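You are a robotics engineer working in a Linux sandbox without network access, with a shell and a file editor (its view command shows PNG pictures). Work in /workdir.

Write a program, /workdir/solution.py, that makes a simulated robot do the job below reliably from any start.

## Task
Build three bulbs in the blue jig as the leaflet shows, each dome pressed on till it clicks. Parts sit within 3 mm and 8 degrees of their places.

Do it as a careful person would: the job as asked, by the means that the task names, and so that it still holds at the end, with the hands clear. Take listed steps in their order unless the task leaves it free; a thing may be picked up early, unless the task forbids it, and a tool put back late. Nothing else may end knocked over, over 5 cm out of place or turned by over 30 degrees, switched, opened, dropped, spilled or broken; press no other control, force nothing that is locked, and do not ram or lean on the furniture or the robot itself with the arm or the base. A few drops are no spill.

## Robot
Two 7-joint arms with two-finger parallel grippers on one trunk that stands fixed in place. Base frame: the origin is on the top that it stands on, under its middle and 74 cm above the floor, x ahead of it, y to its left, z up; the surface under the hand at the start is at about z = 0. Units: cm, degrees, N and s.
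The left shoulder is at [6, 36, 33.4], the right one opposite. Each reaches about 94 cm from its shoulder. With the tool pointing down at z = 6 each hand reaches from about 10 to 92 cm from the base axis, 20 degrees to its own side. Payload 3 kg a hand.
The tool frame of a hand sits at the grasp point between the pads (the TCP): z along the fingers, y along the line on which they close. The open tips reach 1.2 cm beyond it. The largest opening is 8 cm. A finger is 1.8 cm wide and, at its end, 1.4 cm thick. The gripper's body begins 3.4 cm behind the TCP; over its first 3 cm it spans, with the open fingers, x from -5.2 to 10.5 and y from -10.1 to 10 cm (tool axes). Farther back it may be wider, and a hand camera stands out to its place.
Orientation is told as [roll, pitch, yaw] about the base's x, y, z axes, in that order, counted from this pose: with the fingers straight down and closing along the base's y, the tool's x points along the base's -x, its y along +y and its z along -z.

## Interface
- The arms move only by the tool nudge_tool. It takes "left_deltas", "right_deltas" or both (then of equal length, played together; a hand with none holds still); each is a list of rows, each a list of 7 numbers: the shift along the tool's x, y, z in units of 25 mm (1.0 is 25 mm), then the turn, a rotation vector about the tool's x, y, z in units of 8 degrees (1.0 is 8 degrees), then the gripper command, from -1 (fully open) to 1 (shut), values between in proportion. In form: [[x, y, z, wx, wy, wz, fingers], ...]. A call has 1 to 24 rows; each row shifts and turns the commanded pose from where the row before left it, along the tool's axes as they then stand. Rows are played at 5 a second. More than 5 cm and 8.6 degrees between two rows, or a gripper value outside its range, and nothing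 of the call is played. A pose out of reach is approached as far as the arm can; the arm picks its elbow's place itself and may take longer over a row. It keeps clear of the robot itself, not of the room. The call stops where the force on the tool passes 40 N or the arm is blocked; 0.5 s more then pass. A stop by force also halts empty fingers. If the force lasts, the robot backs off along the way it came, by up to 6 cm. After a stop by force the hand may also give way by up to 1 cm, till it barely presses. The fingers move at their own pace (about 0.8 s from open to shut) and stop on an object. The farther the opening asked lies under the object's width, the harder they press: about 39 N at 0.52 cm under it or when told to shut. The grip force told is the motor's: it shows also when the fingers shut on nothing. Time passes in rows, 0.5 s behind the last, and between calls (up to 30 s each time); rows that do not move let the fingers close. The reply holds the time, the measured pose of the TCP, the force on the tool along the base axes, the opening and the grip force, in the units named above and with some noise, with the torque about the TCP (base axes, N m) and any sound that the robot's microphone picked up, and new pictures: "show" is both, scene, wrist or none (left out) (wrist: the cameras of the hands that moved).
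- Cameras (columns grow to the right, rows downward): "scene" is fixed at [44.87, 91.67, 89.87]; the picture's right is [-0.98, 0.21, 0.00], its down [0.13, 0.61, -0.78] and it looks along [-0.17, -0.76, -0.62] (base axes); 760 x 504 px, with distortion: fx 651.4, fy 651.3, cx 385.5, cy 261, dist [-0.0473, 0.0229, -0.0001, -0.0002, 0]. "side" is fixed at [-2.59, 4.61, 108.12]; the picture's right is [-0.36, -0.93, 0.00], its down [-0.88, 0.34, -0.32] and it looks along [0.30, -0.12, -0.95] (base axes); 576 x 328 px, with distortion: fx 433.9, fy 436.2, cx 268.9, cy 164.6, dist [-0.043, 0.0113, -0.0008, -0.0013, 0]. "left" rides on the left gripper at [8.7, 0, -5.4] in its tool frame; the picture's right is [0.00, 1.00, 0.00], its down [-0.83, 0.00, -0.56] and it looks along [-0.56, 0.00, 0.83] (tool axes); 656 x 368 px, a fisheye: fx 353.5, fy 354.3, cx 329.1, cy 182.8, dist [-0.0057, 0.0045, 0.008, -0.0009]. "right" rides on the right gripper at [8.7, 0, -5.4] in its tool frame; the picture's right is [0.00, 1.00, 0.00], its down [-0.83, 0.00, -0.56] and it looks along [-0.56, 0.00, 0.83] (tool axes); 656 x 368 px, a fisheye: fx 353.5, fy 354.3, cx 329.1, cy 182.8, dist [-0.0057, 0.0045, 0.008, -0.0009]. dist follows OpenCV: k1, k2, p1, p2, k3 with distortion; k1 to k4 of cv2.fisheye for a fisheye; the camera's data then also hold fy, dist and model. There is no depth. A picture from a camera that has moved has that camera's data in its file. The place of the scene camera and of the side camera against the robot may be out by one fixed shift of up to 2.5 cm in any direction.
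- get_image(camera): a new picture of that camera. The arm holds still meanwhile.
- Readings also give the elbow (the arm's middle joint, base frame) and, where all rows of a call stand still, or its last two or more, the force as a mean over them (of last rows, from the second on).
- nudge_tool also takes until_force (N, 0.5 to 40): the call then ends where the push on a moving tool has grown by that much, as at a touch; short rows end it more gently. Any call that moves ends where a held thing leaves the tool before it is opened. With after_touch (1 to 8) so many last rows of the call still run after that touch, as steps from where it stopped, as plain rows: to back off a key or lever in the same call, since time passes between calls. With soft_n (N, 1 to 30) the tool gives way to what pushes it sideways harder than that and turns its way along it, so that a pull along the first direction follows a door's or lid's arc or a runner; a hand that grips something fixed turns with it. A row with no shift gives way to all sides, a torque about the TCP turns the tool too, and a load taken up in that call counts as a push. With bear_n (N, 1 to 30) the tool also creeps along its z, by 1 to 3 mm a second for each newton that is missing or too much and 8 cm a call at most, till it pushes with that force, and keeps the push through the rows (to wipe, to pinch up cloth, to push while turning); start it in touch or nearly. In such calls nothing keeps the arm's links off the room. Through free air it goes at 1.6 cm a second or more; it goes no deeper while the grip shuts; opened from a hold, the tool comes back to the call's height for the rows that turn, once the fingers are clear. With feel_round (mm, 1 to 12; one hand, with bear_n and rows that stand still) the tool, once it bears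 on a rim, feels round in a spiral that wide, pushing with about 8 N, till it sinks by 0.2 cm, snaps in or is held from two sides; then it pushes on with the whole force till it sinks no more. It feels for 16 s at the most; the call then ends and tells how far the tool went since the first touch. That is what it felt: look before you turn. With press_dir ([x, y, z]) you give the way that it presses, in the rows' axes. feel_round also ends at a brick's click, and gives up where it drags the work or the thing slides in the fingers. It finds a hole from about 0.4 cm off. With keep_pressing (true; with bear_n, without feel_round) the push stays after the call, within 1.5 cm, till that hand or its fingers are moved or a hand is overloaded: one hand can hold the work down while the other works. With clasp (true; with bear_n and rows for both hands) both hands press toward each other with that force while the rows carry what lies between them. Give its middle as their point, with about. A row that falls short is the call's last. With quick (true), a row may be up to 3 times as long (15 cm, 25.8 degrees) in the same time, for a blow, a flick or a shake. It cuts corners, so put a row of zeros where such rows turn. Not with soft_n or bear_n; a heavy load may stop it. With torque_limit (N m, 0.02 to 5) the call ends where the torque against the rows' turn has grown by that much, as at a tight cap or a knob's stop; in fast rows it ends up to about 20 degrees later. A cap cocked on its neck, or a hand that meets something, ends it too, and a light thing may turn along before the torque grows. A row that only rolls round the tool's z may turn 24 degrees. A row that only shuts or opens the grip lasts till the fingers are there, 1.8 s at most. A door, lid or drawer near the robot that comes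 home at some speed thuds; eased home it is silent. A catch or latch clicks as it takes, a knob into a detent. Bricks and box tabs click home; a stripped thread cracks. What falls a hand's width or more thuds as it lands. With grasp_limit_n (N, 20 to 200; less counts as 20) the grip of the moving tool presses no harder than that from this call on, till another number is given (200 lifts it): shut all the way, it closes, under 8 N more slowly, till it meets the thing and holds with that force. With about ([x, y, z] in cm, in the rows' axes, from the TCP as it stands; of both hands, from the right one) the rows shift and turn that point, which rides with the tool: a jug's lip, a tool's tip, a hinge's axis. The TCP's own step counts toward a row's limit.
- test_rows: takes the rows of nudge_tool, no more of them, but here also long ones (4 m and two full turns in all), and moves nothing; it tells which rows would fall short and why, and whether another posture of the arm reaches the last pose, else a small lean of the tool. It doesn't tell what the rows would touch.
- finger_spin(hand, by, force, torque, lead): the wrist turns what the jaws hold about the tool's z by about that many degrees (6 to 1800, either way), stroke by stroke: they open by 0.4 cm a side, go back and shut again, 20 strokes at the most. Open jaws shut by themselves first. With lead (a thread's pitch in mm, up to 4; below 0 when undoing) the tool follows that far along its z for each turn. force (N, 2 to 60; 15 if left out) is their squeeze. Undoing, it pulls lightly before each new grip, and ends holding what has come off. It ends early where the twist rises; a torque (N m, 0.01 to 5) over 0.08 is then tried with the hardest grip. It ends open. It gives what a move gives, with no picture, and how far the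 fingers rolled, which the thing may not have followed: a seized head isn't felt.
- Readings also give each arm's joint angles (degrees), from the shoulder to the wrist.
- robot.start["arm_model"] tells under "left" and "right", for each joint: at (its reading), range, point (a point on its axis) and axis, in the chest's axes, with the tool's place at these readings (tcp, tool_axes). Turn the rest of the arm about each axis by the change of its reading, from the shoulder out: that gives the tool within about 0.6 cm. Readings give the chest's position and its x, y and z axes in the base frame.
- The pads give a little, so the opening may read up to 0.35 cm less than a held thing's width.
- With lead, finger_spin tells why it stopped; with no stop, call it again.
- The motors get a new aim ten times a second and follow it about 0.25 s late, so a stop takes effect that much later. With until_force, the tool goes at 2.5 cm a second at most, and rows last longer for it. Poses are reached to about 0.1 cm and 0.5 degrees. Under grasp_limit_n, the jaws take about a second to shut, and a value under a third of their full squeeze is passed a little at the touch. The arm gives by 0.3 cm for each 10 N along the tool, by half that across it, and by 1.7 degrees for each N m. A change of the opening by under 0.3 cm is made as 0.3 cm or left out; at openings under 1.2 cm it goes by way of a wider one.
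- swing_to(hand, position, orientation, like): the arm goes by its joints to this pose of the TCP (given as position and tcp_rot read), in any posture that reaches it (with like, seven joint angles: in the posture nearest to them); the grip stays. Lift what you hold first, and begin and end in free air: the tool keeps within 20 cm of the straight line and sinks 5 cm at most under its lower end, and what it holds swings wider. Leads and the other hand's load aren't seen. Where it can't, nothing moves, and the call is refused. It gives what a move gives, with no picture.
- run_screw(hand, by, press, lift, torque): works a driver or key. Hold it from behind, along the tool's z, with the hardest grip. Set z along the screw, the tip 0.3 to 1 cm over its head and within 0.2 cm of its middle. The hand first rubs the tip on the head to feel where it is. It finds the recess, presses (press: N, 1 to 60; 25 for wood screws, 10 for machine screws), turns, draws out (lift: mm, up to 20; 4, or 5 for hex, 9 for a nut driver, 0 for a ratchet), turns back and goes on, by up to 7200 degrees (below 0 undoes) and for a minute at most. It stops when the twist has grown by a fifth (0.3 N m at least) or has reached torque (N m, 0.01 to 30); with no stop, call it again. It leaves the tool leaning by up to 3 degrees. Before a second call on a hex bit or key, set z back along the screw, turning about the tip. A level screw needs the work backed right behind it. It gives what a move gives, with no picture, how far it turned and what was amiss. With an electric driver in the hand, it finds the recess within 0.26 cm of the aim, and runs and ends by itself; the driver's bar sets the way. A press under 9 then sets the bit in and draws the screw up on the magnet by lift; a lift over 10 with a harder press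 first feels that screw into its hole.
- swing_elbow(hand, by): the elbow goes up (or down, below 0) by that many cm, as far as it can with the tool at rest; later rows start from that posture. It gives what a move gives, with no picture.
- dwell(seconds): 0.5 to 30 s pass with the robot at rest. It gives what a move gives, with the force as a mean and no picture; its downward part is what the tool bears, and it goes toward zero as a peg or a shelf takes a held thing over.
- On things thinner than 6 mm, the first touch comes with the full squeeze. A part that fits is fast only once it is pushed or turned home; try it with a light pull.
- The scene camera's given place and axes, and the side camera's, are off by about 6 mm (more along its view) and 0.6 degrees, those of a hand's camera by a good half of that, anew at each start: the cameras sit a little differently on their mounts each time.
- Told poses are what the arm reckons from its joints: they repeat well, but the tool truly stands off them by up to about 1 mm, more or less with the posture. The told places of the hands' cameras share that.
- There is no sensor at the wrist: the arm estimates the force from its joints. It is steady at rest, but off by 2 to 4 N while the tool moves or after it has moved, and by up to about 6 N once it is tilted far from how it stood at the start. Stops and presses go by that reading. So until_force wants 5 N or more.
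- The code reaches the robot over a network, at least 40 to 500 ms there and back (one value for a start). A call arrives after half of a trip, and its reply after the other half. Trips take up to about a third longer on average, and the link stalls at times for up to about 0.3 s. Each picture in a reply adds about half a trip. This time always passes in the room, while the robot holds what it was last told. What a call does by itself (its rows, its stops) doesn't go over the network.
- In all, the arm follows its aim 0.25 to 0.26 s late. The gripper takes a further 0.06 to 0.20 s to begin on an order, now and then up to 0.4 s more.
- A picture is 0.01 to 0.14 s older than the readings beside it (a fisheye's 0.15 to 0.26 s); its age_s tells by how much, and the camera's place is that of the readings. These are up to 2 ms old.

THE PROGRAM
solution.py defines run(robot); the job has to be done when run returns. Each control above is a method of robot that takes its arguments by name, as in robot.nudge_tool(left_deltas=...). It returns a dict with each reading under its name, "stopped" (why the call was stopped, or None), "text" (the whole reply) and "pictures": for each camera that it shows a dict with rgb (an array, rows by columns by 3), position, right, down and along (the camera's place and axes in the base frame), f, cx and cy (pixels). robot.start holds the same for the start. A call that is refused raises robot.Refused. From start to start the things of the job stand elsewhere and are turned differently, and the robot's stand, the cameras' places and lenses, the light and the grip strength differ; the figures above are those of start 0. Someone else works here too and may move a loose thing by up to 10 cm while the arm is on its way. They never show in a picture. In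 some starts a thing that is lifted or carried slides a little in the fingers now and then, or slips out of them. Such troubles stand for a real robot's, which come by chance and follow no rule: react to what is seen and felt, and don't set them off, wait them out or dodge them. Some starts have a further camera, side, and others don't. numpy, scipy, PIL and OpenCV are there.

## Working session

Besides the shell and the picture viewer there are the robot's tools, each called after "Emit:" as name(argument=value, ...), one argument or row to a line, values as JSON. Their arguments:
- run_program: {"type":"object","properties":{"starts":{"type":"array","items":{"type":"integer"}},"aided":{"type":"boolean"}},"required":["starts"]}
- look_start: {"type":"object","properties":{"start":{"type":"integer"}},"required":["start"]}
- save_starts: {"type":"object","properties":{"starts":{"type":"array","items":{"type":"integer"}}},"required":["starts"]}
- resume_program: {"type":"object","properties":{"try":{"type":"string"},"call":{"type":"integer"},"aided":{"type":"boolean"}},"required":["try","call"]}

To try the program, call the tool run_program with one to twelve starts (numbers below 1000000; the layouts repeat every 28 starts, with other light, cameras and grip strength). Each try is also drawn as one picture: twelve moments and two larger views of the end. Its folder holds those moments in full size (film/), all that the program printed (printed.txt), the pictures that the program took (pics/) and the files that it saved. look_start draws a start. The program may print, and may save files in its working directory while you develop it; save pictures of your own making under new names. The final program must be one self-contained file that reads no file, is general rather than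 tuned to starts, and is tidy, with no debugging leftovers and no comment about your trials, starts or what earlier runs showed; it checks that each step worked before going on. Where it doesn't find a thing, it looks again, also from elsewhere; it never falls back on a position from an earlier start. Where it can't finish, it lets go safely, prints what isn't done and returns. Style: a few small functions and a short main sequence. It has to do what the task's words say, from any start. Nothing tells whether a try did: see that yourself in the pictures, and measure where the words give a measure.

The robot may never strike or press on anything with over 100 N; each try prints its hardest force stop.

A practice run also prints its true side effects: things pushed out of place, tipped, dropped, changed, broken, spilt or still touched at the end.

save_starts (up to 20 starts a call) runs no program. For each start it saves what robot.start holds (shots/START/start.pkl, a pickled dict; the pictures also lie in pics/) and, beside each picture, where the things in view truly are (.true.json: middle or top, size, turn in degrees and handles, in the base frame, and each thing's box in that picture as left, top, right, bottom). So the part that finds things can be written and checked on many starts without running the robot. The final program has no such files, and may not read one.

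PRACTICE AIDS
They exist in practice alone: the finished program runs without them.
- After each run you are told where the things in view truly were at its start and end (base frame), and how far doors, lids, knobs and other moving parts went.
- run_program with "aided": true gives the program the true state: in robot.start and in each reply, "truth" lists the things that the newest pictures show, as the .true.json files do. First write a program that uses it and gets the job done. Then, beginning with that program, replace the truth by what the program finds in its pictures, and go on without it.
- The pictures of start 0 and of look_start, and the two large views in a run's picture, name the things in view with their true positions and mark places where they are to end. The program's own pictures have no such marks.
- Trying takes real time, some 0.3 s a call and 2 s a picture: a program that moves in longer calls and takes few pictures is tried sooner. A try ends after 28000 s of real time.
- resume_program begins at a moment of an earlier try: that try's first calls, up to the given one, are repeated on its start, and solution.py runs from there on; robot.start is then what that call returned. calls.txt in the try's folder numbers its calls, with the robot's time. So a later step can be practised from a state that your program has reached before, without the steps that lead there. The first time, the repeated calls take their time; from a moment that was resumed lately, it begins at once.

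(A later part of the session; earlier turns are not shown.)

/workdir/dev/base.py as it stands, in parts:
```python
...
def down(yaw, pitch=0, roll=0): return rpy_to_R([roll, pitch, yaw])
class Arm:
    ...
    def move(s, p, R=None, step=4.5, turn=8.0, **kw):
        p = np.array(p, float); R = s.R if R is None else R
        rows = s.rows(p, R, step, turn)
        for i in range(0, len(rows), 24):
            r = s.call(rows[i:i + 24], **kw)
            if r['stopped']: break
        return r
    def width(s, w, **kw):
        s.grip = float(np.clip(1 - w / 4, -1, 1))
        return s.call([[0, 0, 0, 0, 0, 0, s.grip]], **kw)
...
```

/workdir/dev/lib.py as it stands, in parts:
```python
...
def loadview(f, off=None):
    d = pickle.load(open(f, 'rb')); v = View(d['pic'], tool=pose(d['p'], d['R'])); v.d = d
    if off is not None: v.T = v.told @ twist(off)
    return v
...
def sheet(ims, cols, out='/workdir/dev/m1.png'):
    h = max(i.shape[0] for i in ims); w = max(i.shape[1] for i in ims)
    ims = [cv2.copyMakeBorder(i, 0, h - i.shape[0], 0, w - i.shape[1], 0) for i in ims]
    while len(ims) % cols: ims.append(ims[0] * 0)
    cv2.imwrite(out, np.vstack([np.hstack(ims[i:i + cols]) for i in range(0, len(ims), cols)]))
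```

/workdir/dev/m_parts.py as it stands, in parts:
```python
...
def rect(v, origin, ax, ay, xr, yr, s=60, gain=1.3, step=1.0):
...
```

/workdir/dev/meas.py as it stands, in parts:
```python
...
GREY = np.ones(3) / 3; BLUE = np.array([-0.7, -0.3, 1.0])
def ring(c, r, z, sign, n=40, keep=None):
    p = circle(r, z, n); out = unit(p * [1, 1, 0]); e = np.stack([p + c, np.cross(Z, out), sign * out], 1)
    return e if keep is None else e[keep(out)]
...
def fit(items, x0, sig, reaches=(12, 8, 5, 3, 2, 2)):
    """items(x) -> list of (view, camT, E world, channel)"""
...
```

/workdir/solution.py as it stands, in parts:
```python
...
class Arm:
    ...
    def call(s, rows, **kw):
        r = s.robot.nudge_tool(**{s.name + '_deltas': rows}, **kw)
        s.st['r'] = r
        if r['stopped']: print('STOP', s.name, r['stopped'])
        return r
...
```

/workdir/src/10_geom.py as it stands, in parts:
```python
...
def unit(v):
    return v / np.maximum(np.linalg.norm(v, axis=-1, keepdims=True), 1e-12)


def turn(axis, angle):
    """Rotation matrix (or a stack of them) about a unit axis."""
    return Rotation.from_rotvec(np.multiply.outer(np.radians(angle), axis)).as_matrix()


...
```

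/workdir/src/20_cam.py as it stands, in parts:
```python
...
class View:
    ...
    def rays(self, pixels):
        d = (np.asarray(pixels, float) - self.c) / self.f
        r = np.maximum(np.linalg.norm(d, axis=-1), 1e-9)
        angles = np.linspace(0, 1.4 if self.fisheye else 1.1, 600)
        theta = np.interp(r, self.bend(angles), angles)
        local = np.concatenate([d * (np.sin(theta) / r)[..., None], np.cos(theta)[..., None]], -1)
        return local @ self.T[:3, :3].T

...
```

View /workdir/dev/m1.png

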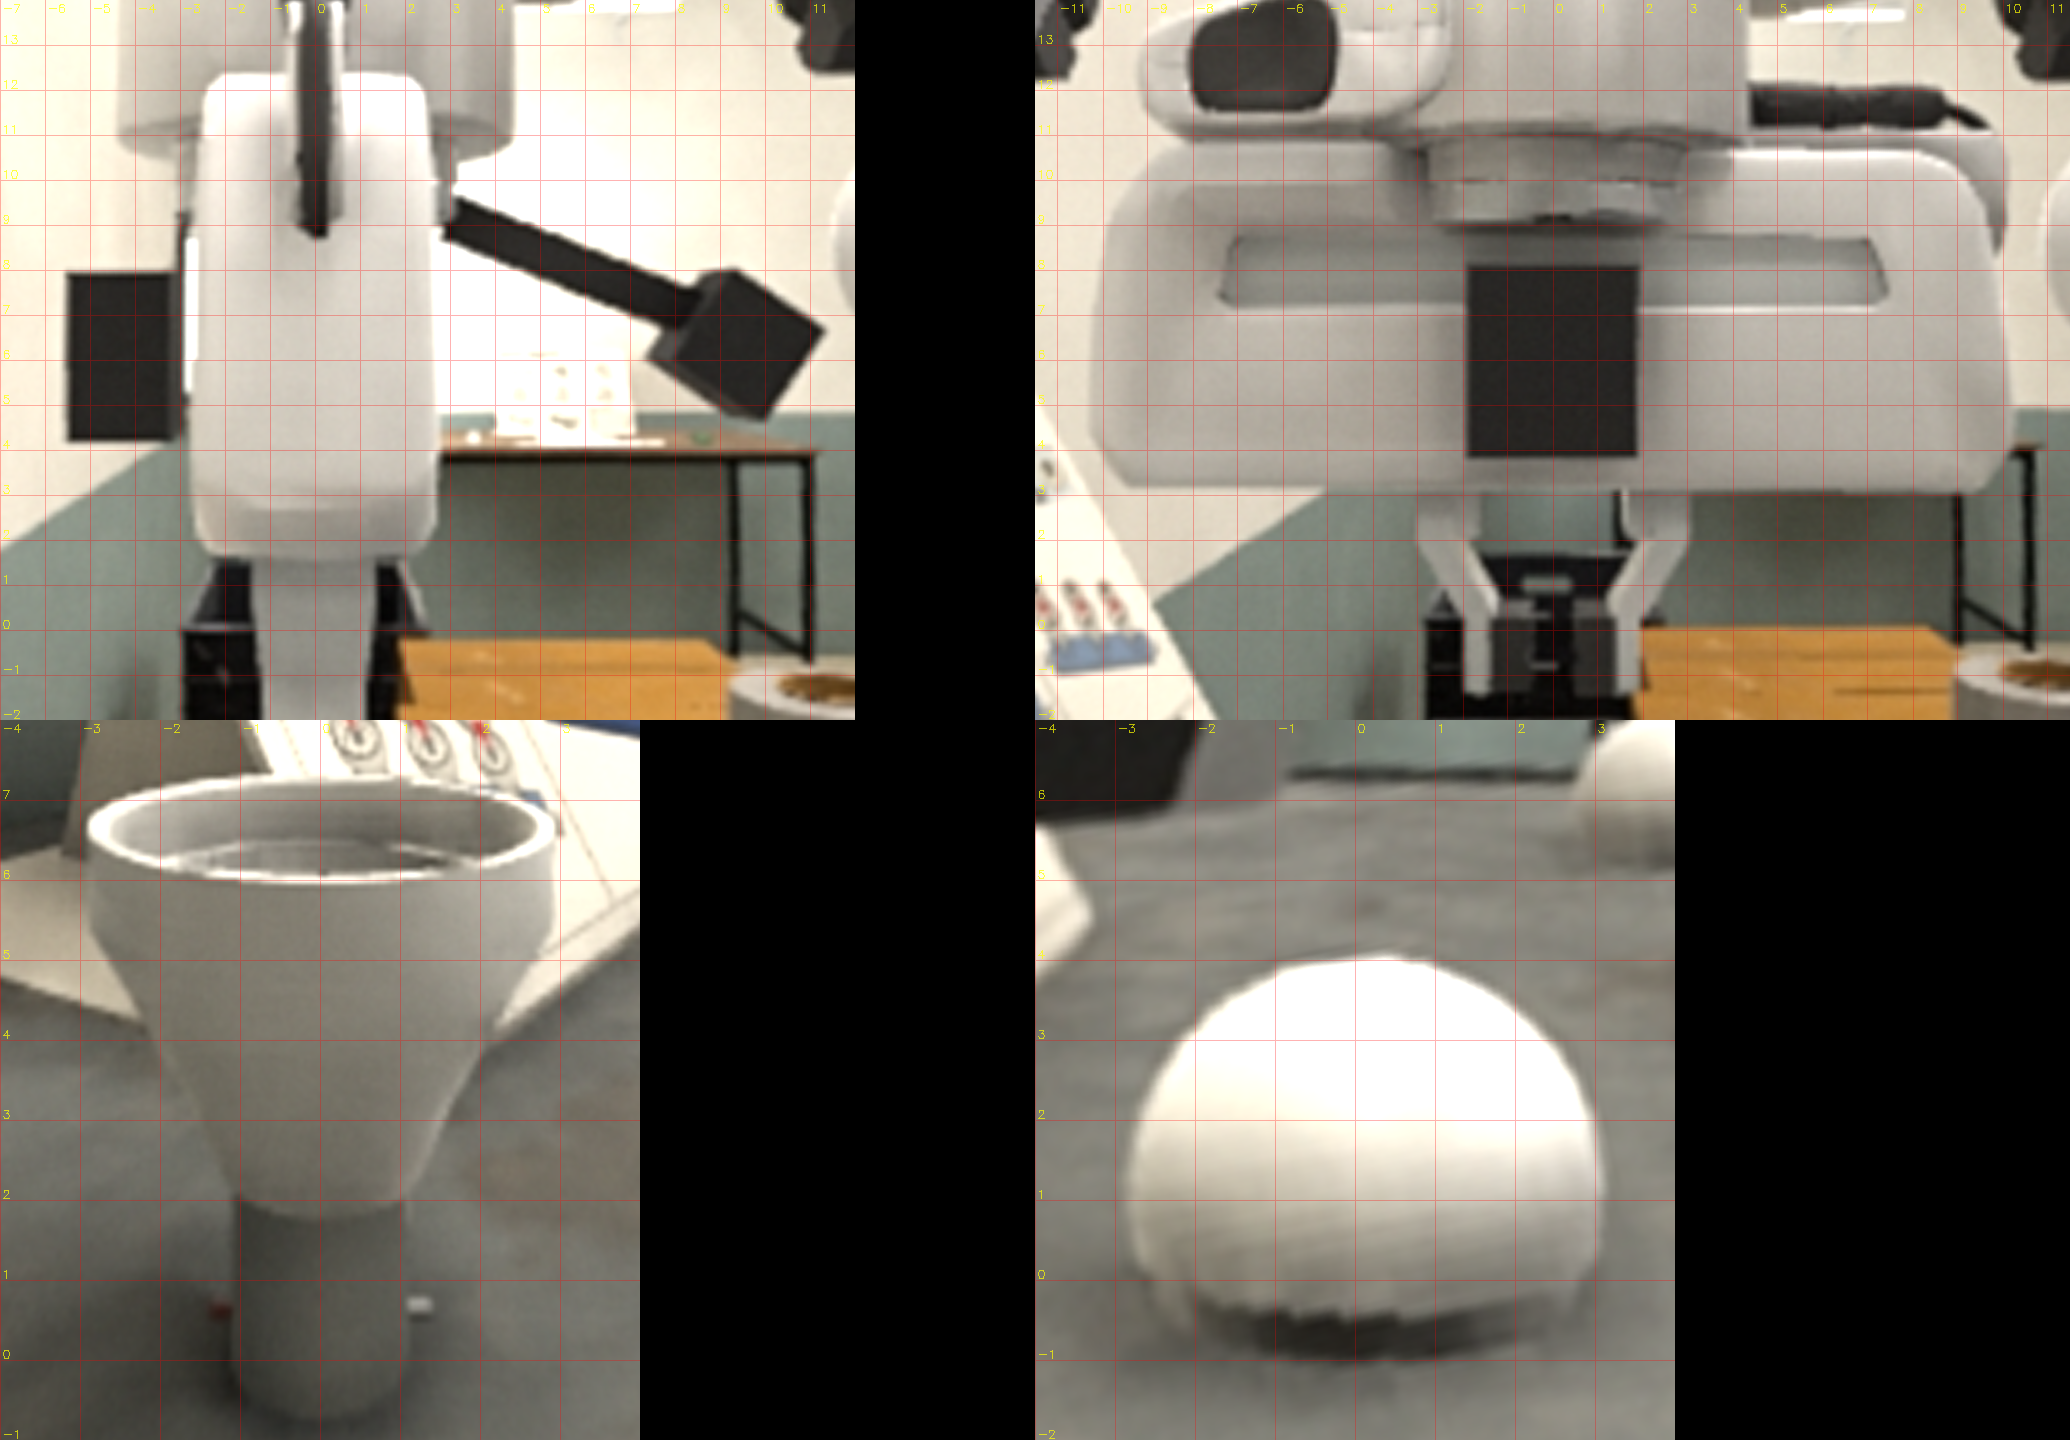

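```bash
cd /workdir
cat > dev/m2.py <<'EOF'
exec(open('/workdir/dev/m_parts.py').read().split("if __name__")[0])
def tri(vs, pxs):
    A = np.zeros((3, 3)); b = np.zeros(3)
    for v, p in zip(vs, pxs):
        d = v.rays(np.array(p, float)); M = np.eye(3) - np.outer(d, d); A += M; b += M @ v.T[:3, 3]
    return np.linalg.solve(A, b)
a = loadview('runs/003_start0/body0.pkl', OR); b = loadview('runs/004_start0/jl4.pkl', OL)
ims = []
R = turn(Z, 39)
for v in (a, b):
    def items(x, xr): return [(v, v.T, np.concatenate([ring([x[0], x[1], 0], 2.85, x[2], -1, keep=lambda o: o @ unit((v.T[:3,3]-[19.4,-9.3,0])*[1,1,0]) < (0.2 if v is b else 2)), ring([x[0], x[1], 0], x[3], x[2], 1)]), GREY)]
    x, _ = fit(items, [19.4, -9.3, 6.8, 2.62], np.array([9, 9, 9, 9.]), (6, 4, 2, 2)); print(x, v.T[:3, 3])
    for z in (2.4, 3.6, 5.9):
        ims.append(rect(v, [x[0], x[1], z + x[2] - 6.8], R[:, 0], R[:, 1], (-3, 3), (-3, 3), 100, 1.3 if v is a else 1.5))
sheet(ims, 3)
ims = []
v = loadview('runs/003_start0/drv1.pkl', OL); R = turn(Z, 21); print(v.T[:3,3])
ims.append(rect(v, [25.8, 13.8, 3.6], R[:, 0], R[:, 1], (-2, 3), (-2, 2), 100, 2, .5))
v = loadview('runs/003_start0/drv0.pkl', OL); R = turn(Z, 80); print(v.T[:3,3])
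ims.append(rect(v, [29.5, 19.6, 3.6], R[:, 0], R[:, 1], (-2, 3), (-2, 2), 100, 2, .5))
ims.append(rect(v, np.array([29.5, 19.6, .6]) + .45 * R[:, 1], -R[:, 0], Z, (-2, 2), (-.5, 4.5), 100, 2, .5))
v = loadview('runs/003_start0/drv1.pkl', OL)
ims.append(rect(v, np.array([29.5, 19.6, .6]) + .45 * R[:, 1], -R[:, 0], Z, (-2, 2), (-.5, 4.5), 100, 2, .5))
v = loadview('runs/003_start0/jig1.pkl', OR); c = np.array([20.5, -26.7, 0]); d = unit((c - v.T[:3, 3]) * [1, 1, 0])
ims.append(rect(v, c, np.cross(d, Z), Z, (-3, 3), (-2, 3), 100, 1.3, .5))
v = loadview('runs/003_start0/plate0.pkl', OR)
ims.append(rect(v, c + [0, 0, .2], X, Y, (-3, 3), (-3, 3), 80, 1., .5))
sheet(ims, 3, 'dev/m2.png')
EOF
python3 dev/m2.py
```

```text
n 84 mad 0.1295452861079231
[19.37 -9.34  6.64  2.66] [19.39 -9.43 19.4 ]
n 67 mad 0.17488260812792433
[19.4  -9.34  6.94  2.65] [19.35 -5.41 17.88]
[18.57 10.89 13.57]
[21.76 20.46 13.57]
```

View /workdir/dev/m1.png

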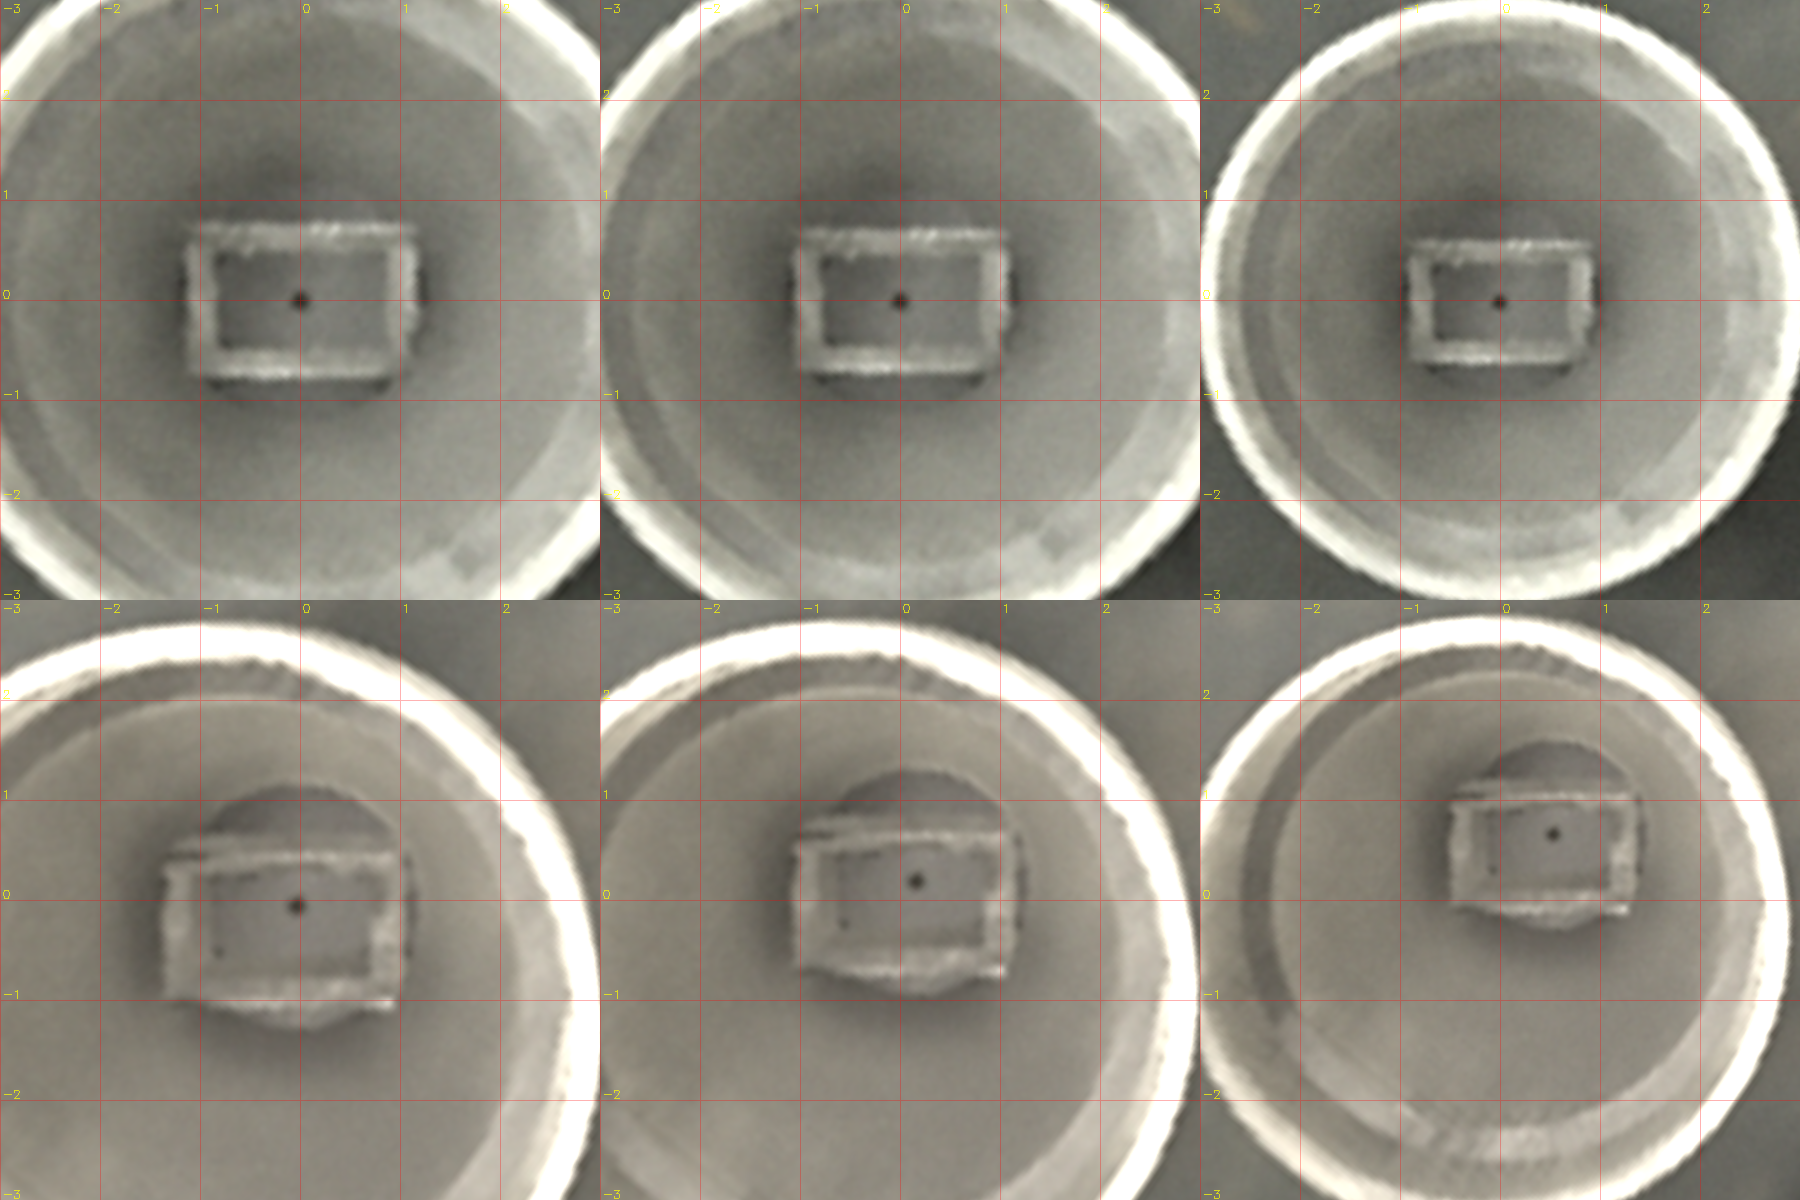

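View /workdir/dev/m2.png

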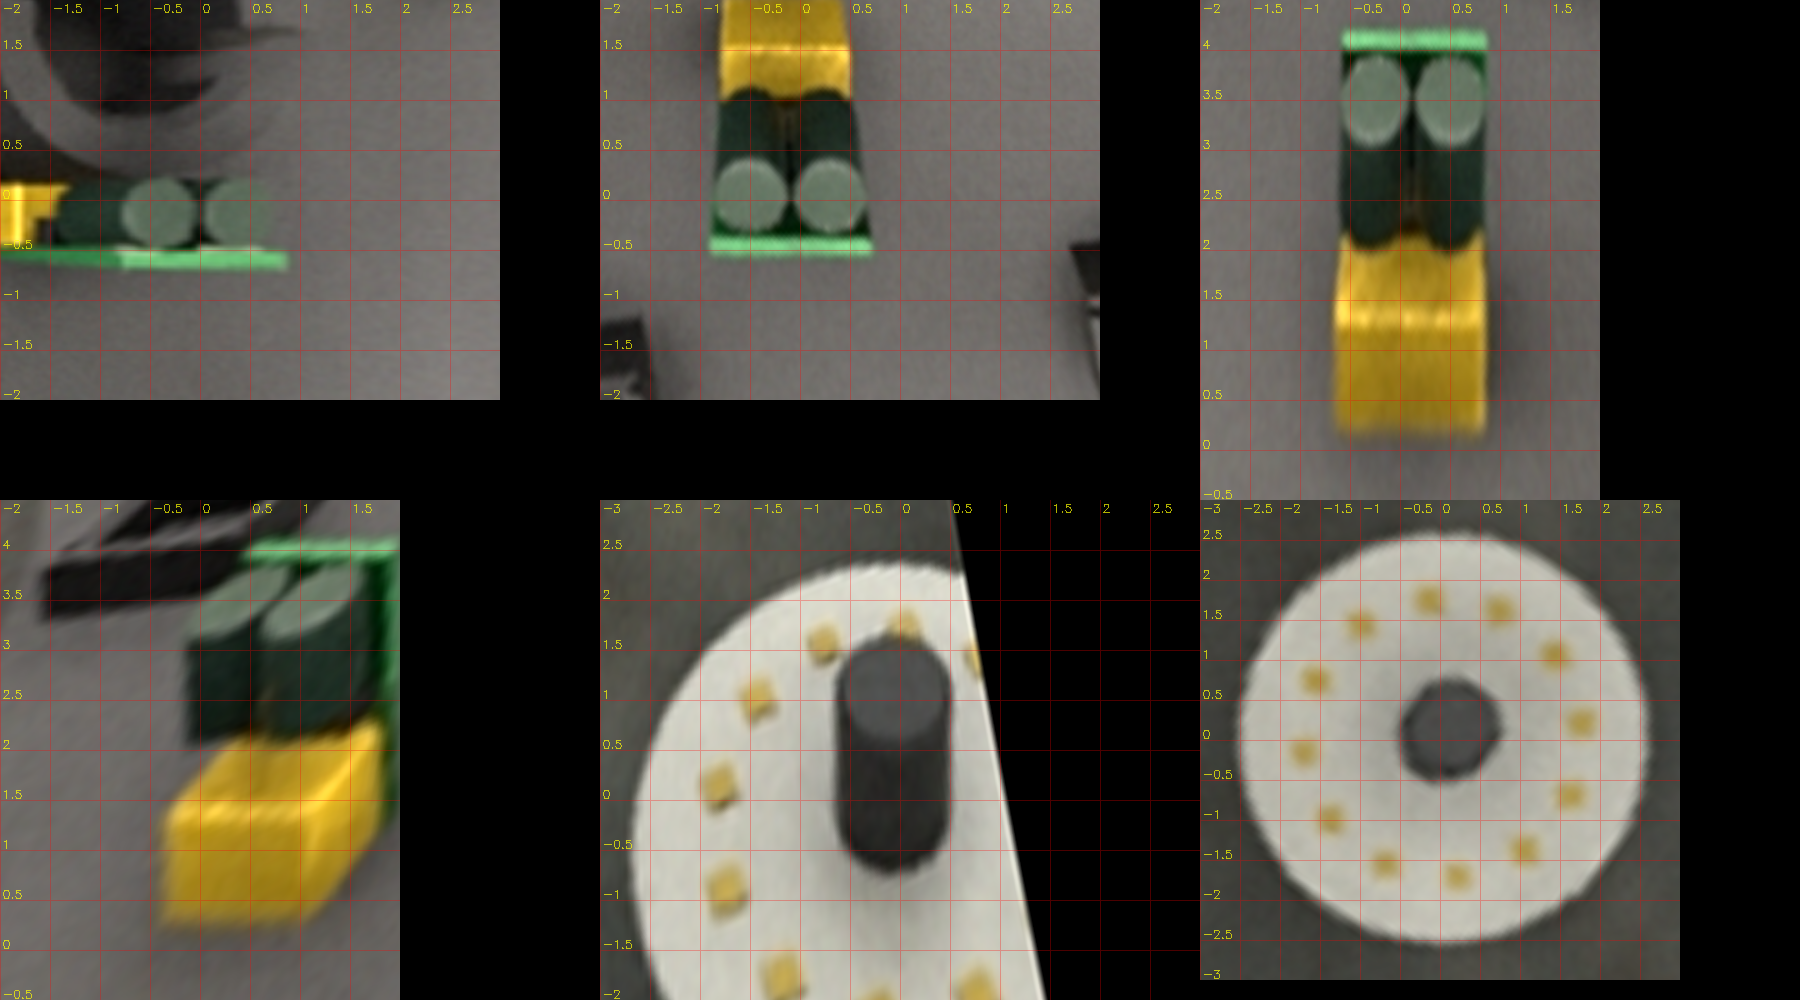

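```bash
cd /workdir
cat src/10_geom.py src/20_cam.py src/30_kin.py dev/base.py > solution.py; cat >> solution.py <<'EOF'
def run(robot):
    np.set_printoptions(precision=2, suppress=True, linewidth=200)
    st = {'r': robot.start}
    L, Rr = Arm(robot, 'left', st), Arm(robot, 'right', st)
    def rep(a, tag):
        r = st['r']; print(tag, a.p, r[a.name + '_ft_force'], 'w', r[a.name + '_width'], r[a.name + '_finger_force'], r['stopped'], {k: v for k, v in r.items() if not k.startswith(('left', 'right', 'chest', 'text', 'truth', 'pict', 'stopped', 'clock'))})
    def shot(a, tag):
        st['r'] = robot.dwell(seconds=0.5)
        r = robot.get_image(camera=a.name)
        pickle.dump(dict(pic=r['pictures'][a.name], truth=r.get('truth'), p=a.p, R=a.R, w=st['r'][a.name + '_width']), open(tag + '.pkl', 'wb'))
        print('   ', tag, [(t['name'][-5:], t['centre'], t['yaw'], t['tilt']) for t in r['truth'] if np.linalg.norm(np.array(t['centre'][:2]) - a.p[:2]) < 3])
    S = np.array([29.18, -13.01, 0])
    L.move([40, 35, 30]); Rr.move([35, -15, 30])
    Rr.move([19.4, -9.3, 15], down(-51)); shot(Rr, 'b_pre')
    Rr.move([19.4, -9.3, 6.4], step=2); shot(Rr, 'b_at')
    Rr.width(0, grasp_limit_n=25); rep(Rr, 'closed')
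    Rr.move([19.4, -9.3, 11], step=2); shot(Rr, 'b_held')
    Rr.move(S + [0, 0, 11], down(0)); Rr.move(S + [0, 0, 10.2]); shot(Rr, 'b_hover')
    Rr.move(S + [0, 0, 6.8], step=.3, until_force=6); rep(Rr, 'body in')
    Rr.width(8); Rr.move(S + [0, 0, 16]); shot(Rr, 'b_done')
    Rr.move([42, -40, 25])
    D = np.array([29.5, 19.6, 0])
    L.move(D + [0, 0, 22], down(80)); L.width(3); L.move(D + [0, 0, 10]); shot(L, 'd_pre')
    L.move(D + [0, 0, 3.6 + .45], step=2); shot(L, 'd_at')
    L.width(0, grasp_limit_n=20); rep(L, 'closed')
    L.move(D + [0, 0, 13], step=2); shot(L, 'd_held')
    L.move([33, 5, 14], down(0)); L.move(S + [0, 0, 14], down(-90)); L.move(S + [0, 0, 12]); shot(L, 'd_hover')
    L.move(S + [0, 0, 9]); shot(L, 'd_low')
    L.move(S + [0, 0, 6.0], step=.3, until_force=6); rep(L, 'driver in')
    L.move(L.p + [0, 0, .25]); L.width(1.3); rep(L, 'open'); L.move(S + [0, 0, 16], step=1.5); shot(L, 'd_done')
    P = np.array([20.5, -26.7, 0])
    L.move(P + [0, 0, 16], down(-45)); L.width(3); L.move(P + [0, 0, 9]); shot(L, 'p_pre')
    L.move(P + [0, 0, 1.6], step=2); shot(L, 'p_at')
    L.width(0); rep(L, 'closed')
    L.move(P + [0, 0, 13], step=2); shot(L, 'p_held')
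    L.move(S + [0, 0, 12.5]); shot(L, 'p_hover')
    L.move(S + [0, 0, 7.5], step=.3, until_force=6); rep(L, 'plate in')
    L.width(1.8); L.move(S + [0, 0, 16], step=1.5); L.width(8); shot(L, 'p_done')
    M = np.array([42.2, -12.7, 0])
    L.move(M + [0, 0, 16], down(0)); L.move(M + [0, 0, 10]); shot(L, 'm_pre')
    L.move(M + [0, 0, 1.5], step=2); shot(L, 'm_at')
    L.width(0, grasp_limit_n=25); rep(L, 'closed')
    L.move(M + [0, 0, 13], step=2); shot(L, 'm_held')
    L.move(S + [0, 0, 13]); L.move(S + [0, 0, 12]); shot(L, 'm_hover')
    L.move(S + [0, 0, 7.5], step=.3, until_force=6); rep(L, 'dome on')
    L.width(8); L.move(S + [0, 0, 16], step=2); shot(L, 'm_set')
    L.width(0); L.move(S + [0, 0, 13.5], step=2)
    for f in (8, 8, 8, 8):
        L.move(L.p - [0, 0, 1.5], step=.15, until_force=f); rep(L, 'press')
    print(st['r']['text'][-400:])
    L.move(S + [0, 0, 18], step=2); L.width(8); shot(L, 'm_done')
EOF
```

```text
(no output)
```

Emit:
run_program(
  starts=[0],
  aided=true,
)

```text
start 0: the program ran to its end; ended at 127 s after 99 calls; force stops 0; side effects: none; picture: runs/005_start0/film.png
truly, at the start (base frame, cm): bulb body middle [48.7, 8.7, 3.4], turned -147.0 degrees; bulb driver middle [7.5, 7.7, 1.5], turned -10.0 degrees; diode plate middle [20.5, -26.7, 0.7], turned -174.0 degrees; bulb body middle [22.2, 26.7, 4.0], turned 54.0 degrees; bulb driver middle [29.5, 19.6, 2.1], turned 80.0 degrees; diode plate middle [19.6, -49.1, 0.7], turned -68.0 degrees; bulb body middle [19.4, -9.3, 3.4], turned -141.0 degrees; bulb driver middle [25.8, 13.8, 2.1], turned 21.0 degrees; diode plate middle [15.1, -62.6, 0.7], turned 139.0 degrees; opal dome middle [33.4, -32.1, 2.1], turned -107.0 degrees; opal dome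 middle [42.2, -12.7, 2.1], turned -163.0 degrees; opal dome middle [34.9, -53.4, 2.1], turned -72.0 degrees; leaflet middle [59.6, -18.6, 13.3], turned -92.0 degrees
truly, at the end (base frame, cm): bulb body middle [48.7, 8.7, 3.4], turned -147.0 degrees; bulb driver middle [7.5, 7.7, 1.5], turned -10.0 degrees; diode plate middle [20.5, -26.7, 0.7], turned -174.0 degrees; bulb body middle [22.2, 26.7, 4.0], turned 54.0 degrees; bulb driver middle [29.2, -13.1, 2.7], turned -62.0 degrees; diode plate middle [19.6, -49.1, 0.7], turned -68.0 degrees; bulb body middle [18.2, -19.0, 2.0], turned -112.0 degrees; bulb driver middle [25.8, 13.8, 2.1], turned 21.0 degrees; diode plate middle [15.1, -62.6, 0.7], turned 139.0 degrees; opal dome middle [33.4, -32.1, 2.1], turned -107.0 degrees; opal dome middle [29.1, -13.2, 4.8], turned -163.0 degrees; opal dome middle [34.9, -53.4, 2.1], turned -72.0 degrees; leaflet middle [59.6, -18.6, 13.3], turned -92.0 degrees
e row's line, as far along as the tool got
driver in [ 29.2  -13.08   7.57] [-1.1, 2.4, -0.3] w 0.82 18.1 stopped in row 8 (left hand): the force on the tool changed by as much as was asked; the commanded pose now lies on the row's line, as far along as the tool got {}
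open [ 29.14 -13.08   7.8 ] [-0.9, 1.9, 0.0] w 1.01 0.1 None {}
    d_done [('river', [29.2, -12.9, 13.9], -90.0, 1), (' body', [29.2, -12.9, 13.1], -90.0, 1)]
    p_pre [('river', [23.8, -21.5, 14.0], -62.0, 1), (' body', [23.8, -21.5, 13.1], -62.0, 1)]
    p_at [('river', [23.8, -21.5, 13.9], -62.0, 1), (' body', [23.8, -21.5, 13.1], -62.0, 1)]
closed [ 23.83 -21.47  16.06] [-1.6, 0.5, -0.5] w 0.78 28.7 None {'heard': 'thud'}
    p_held [('river', [23.8, -21.5, 13.7], -62.0, 1)]
    p_hover [('river', [29.2, -13.0, 10.2], -62.0, 1)]
plate in [ 29.24 -13.08   7.48] [-1.1, 1.2, 0.3] w 0.78 28.2 None {}
    p_done [('river', [29.2, -13.1, 2.7], -62.0, 0)]
    m_pre [(' dome', [42.2, -12.7, 2.1], -163.0, 0)]
    m_at [(' dome', [42.2, -12.7, 2.1], -163.0, 0)]
closed [ 42.24 -12.73   1.55] [-2.5, 1.0, 0.4] w 5.58 20.1 None {}
    m_held [(' dome', [42.1, -12.7, 13.5], -163.0, 0)]
    m_hover [('river', [29.2, -13.1, 2.7], -62.0, 0), (' dome', [29.1, -13.0, 12.5], -163.0, 0)]
dome on [ 29.3  -13.03   7.5 ] [0.7, 0.3, 1.1] w 5.58 20.0 None {}
    m_set [('river', [29.2, -13.1, 2.7], -62.0, 0), (' dome', [29.0, -13.2, 4.8], -163.0, 0)]
press [ 29.13 -13.08  12.02] [-0.9, -0.6, 1.7] w 0.0 0.2 None {}
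press [ 29.15 -13.09  10.49] [1.1, -0.1, 0.9] w 0.0 0.1 None {}
press [ 29.2  -13.12   9.05] [-0.7, -1.1, 2.5] w 0.0 0.1 None {}
STOP left stopped in row 10 (left hand): the force on the tool changed by as much as was asked; the commanded pose now lies on the row's line, as far along as the tool got
press [ 29.24 -13.15   7.96] [1.3, 0.4, 1.8] w 0.0 0.2 stopped in row 10 (left hand): the force on the tool changed by as much as was asked; the commanded pose now lies on the row's line, as far along as the tool got {}
, -32.0, 36.9, 157.7, 24.3, 51.3, -24.9]
right_elbow: [0.9, -24.91, 63.69]
left joints allow a turn about the tool's z of: [260.0, -90.0]
chest position: [-0.01, -0.01, 33.4]
chest axes: [[1.0, 0.0, 0.0], [0.0, 1.0, 0.0], [0.0, 0.0, 1.0]]
stopped in row 10 (left hand): the force on the tool changed by as much as was asked; the commanded pose now lies on the row's line, as far along as the tool got
    m_done [('river', [29.2, -13.1, 2.7], -62.0, 0), (' dome', [29.1, -13.2, 4.8], -163.0, 0)]
```

```bash
cd /workdir; head -22 runs/005_start0/printed.txt | cut -c1-220; python3 dev/mont.py runs/005_start0/{b_pre,b_held,b_hover,b_done,d_pre,d_held,d_hover,d_low,d_done,m_held}.pkl -r -c 3 -o dev/m2.png
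```

```text
    b_pre [(' body', [19.4, -9.3, 3.4], -141.0, 0)]
    b_at [(' body', [19.4, -9.3, 3.4], -141.0, 0)]
closed [19.43 -9.38  6.37] [-0.1, -0.4, 0.4] w 5.66 22.6 None {}
    b_held [(' body', [19.3, -9.2, 8.0], -141.0, 0)]
    b_hover [(' body', [29.1, -13.0, 7.2], -90.0, 0)]
STOP right stopped in row 11 (right hand): the force on the tool changed by as much as was asked; the commanded pose now lies on the row's line, as far along as the tool got
body in [ 29.24 -12.97   7.55] [0.4, -1.6, 2.0] w 5.66 22.0 stopped in row 11 (right hand): the force on the tool changed by as much as was asked; the commanded pose now lies on the row's line, as far along as the tool g
    b_done [(' body', [29.2, -13.0, 4.6], -90.0, 0)]
    d_pre [('river', [29.5, 19.6, 2.1], 80.0, 0)]
    d_at [('river', [29.5, 19.6, 2.1], 80.0, 0)]
closed [29.55 19.57  4.03] [-0.8, -0.9, 1.8] w 0.86 19.1 None {}
    d_held [('river', [29.5, 19.6, 11.0], 80.0, 0)]
    d_hover [('river', [29.2, -13.0, 10.1], -90.0, 0), (' body', [29.2, -13.0, 4.6], -90.0, 0)]
    d_low [('river', [29.2, -13.0, 7.1], -90.0, 0), (' body', [29.2, -13.0, 4.6], -90.0, 0)]
STOP left stopped in row 8 (left hand): the force on the tool changed by as much as was asked; the commanded pose now lies on the row's line, as far along as the tool got
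driver in [ 29.2  -13.08   7.57] [-1.1, 2.4, -0.3] w 0.82 18.1 stopped in row 8 (left hand): the force on the tool changed by as much as was asked; the commanded pose now lies on the row's line, as far along as the tool 
open [ 29.14 -13.08   7.8 ] [-0.9, 1.9, 0.0] w 1.01 0.1 None {}
    d_done [('river', [29.2, -12.9, 13.9], -90.0, 1), (' body', [29.2, -12.9, 13.1], -90.0, 1)]
    p_pre [('river', [23.8, -21.5, 14.0], -62.0, 1), (' body', [23.8, -21.5, 13.1], -62.0, 1)]
    p_at [('river', [23.8, -21.5, 13.9], -62.0, 1), (' body', [23.8, -21.5, 13.1], -62.0, 1)]
closed [ 23.83 -21.47  16.06] [-1.6, 0.5, -0.5] w 0.78 28.7 None {'heard': 'thud'}
    p_held [('river', [23.8, -21.5, 13.7], -62.0, 1)]
```

View /workdir/dev/m2.png

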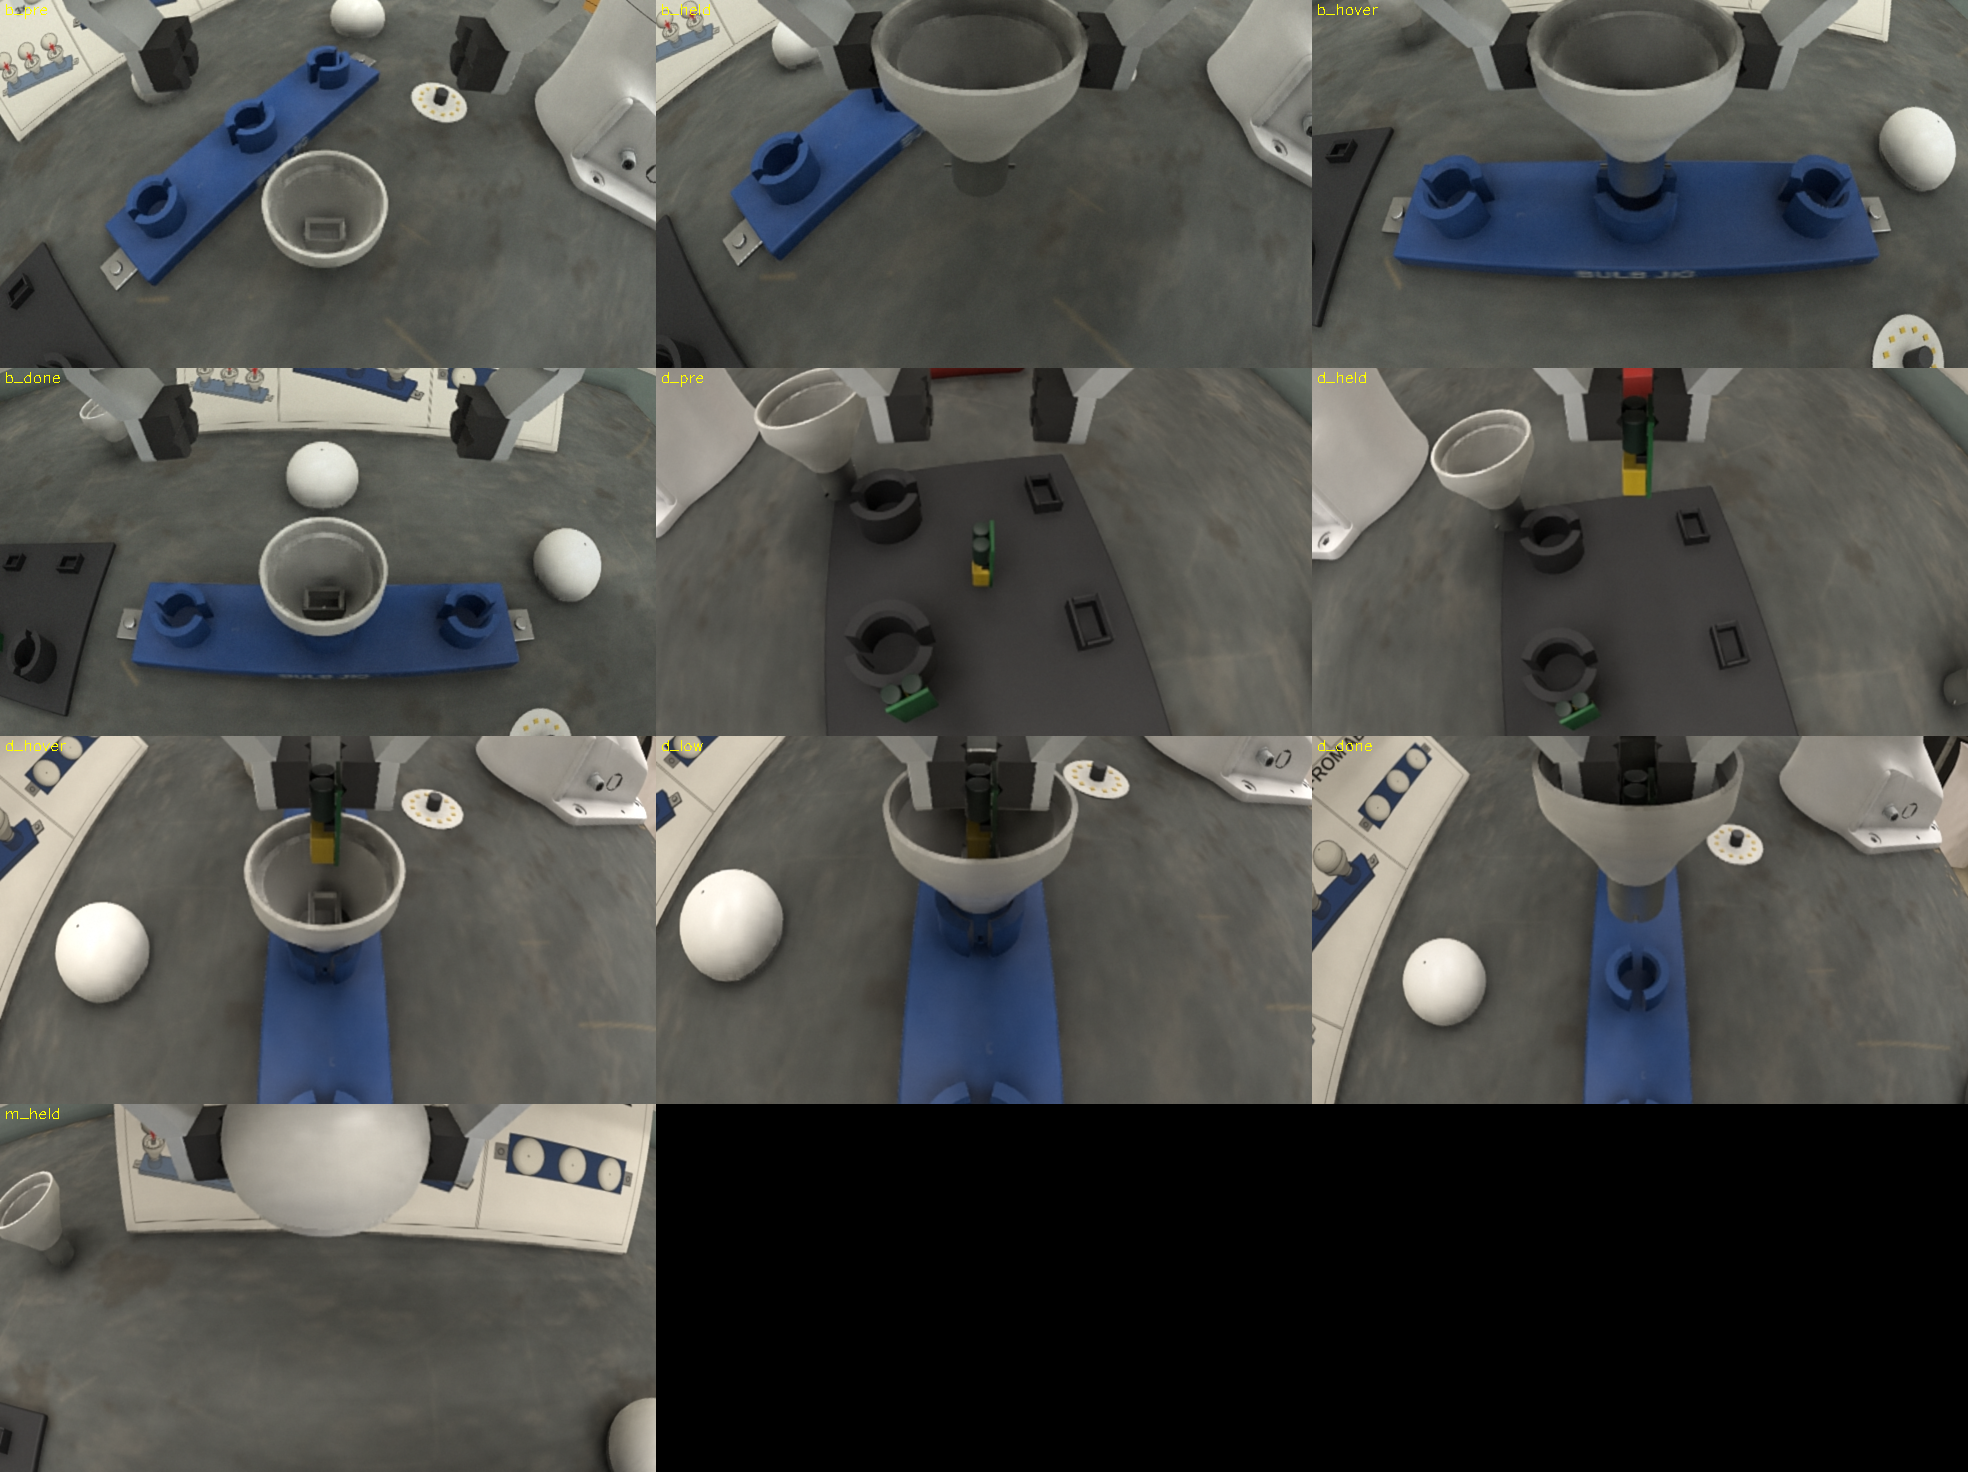

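```bash
cd /workdir
python3 - <<'EOF'
s=open('solution.py').read()
a=s.index("    Rr.move([42, -40, 25])")
s=s[:a]+'''    Rr.move([42, -45, 25])
    D = np.array([29.5, 19.6, 0])
    L.move(D + [0, 0, 22], down(80)); L.width(3); L.move(D + [0, 0, 10])
    L.move(D + [0, 0, 3.6 + .7], step=2)
    L.width(0, grasp_limit_n=20); rep(L, 'closed')
    L.move(D + [0, 0, 13], step=2)
    L.move([33, 5, 14], down(0)); L.move(S + [0, 0, 14], down(-90)); L.move(S + [0, 0, 12]); shot(L, 'd_hover')
    L.move(S + [0, 0, 9.5])
    L.move(S + [0, 0, 8.25], step=.3, until_force=6); rep(L, 'driver in'); shot(L, 'd_in')
    L.width(1.25); rep(L, 'open'); shot(L, 'd_open'); L.move(S + [0, 0, 10], step=1.5); L.width(0)
    L.move(S + [0, 0, 7], step=.3, until_force=6); rep(L, 'touch')
    L.move(S + [0, 0, 16], step=1.5); L.width(4); shot(L, 'd_done')
    L.move([40, 35, 30], down(0))
    L = Rr
    P = np.array([15.1, -62.6, 0])
    L.move([35, -62, 16], down(-60)); L.move(P + [0, 0, 12], down(-70)); L.width(3); L.move(P + [0, 0, 9]); shot(L, 'p_pre')
    L.move(P + [0, 0, 1.6], step=2); shot(L, 'p_at')
    L.width(0); rep(L, 'closed')
    L.move(P + [0, 0, 13], step=2); shot(L, 'p_held')
    L.move([38, -55, 13], down(-30)); L.move([40, -25, 13], down(0))
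    L.move(S + [0, 0, 12.5]); shot(L, 'p_hover')
    L.move(S + [0, 0, 10]); shot(L, 'p_low')
    L.move(S + [0, 0, 7.5], step=.3, until_force=6); rep(L, 'plate in'); shot(L, 'p_in')
    L.width(1.6); rep(L, 'open'); L.move(S + [0, 0, 16], step=1.5); L.width(8); shot(L, 'p_done')
    M = np.array([34.9, -53.4, 0])
    L.move([40, -25, 16]); L.move(M + [0, 0, 16], down(0)); L.move(M + [0, 0, 10]); shot(L, 'm_pre')
    L.move(M + [0, 0, 1.5], step=2); shot(L, 'm_at')
    L.width(0, grasp_limit_n=25); rep(L, 'closed')
    L.move(M + [0, 0, 13], step=2); shot(L, 'm_held')
    L.move([40, -25, 13]); L.move(S + [0, 0, 13]); L.move(S + [0, 0, 12]); shot(L, 'm_hover')
    L.move(S + [0, 0, 7.5], step=.3, until_force=6); rep(L, 'dome on'); shot(L, 'm_in')
    L.width(8); L.move(S + [0, 0, 18], step=2); shot(L, 'm_set')
    L.width(0); L.move(S + [0, 0, 13.5], step=2)
    for f in (6, 12, 20, 30):
        L.move(L.p - [0, 0, 2], step=.15, until_force=f); rep(L, 'press')
        L.move(L.p + [0, 0, .5]); shot(L, 'm_pr%d' % f)
    L.move(S + [0, 0, 18], step=2); L.width(8); shot(L, 'm_done')
'''
s=s.replace("r['stopped'], {k","bool(r['stopped']), {k").replace("if r['stopped']: print('STOP', s.name, r['stopped'])","pass")
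open('solution.py','w').write(s)
EOF
```

```text
(no output)
```

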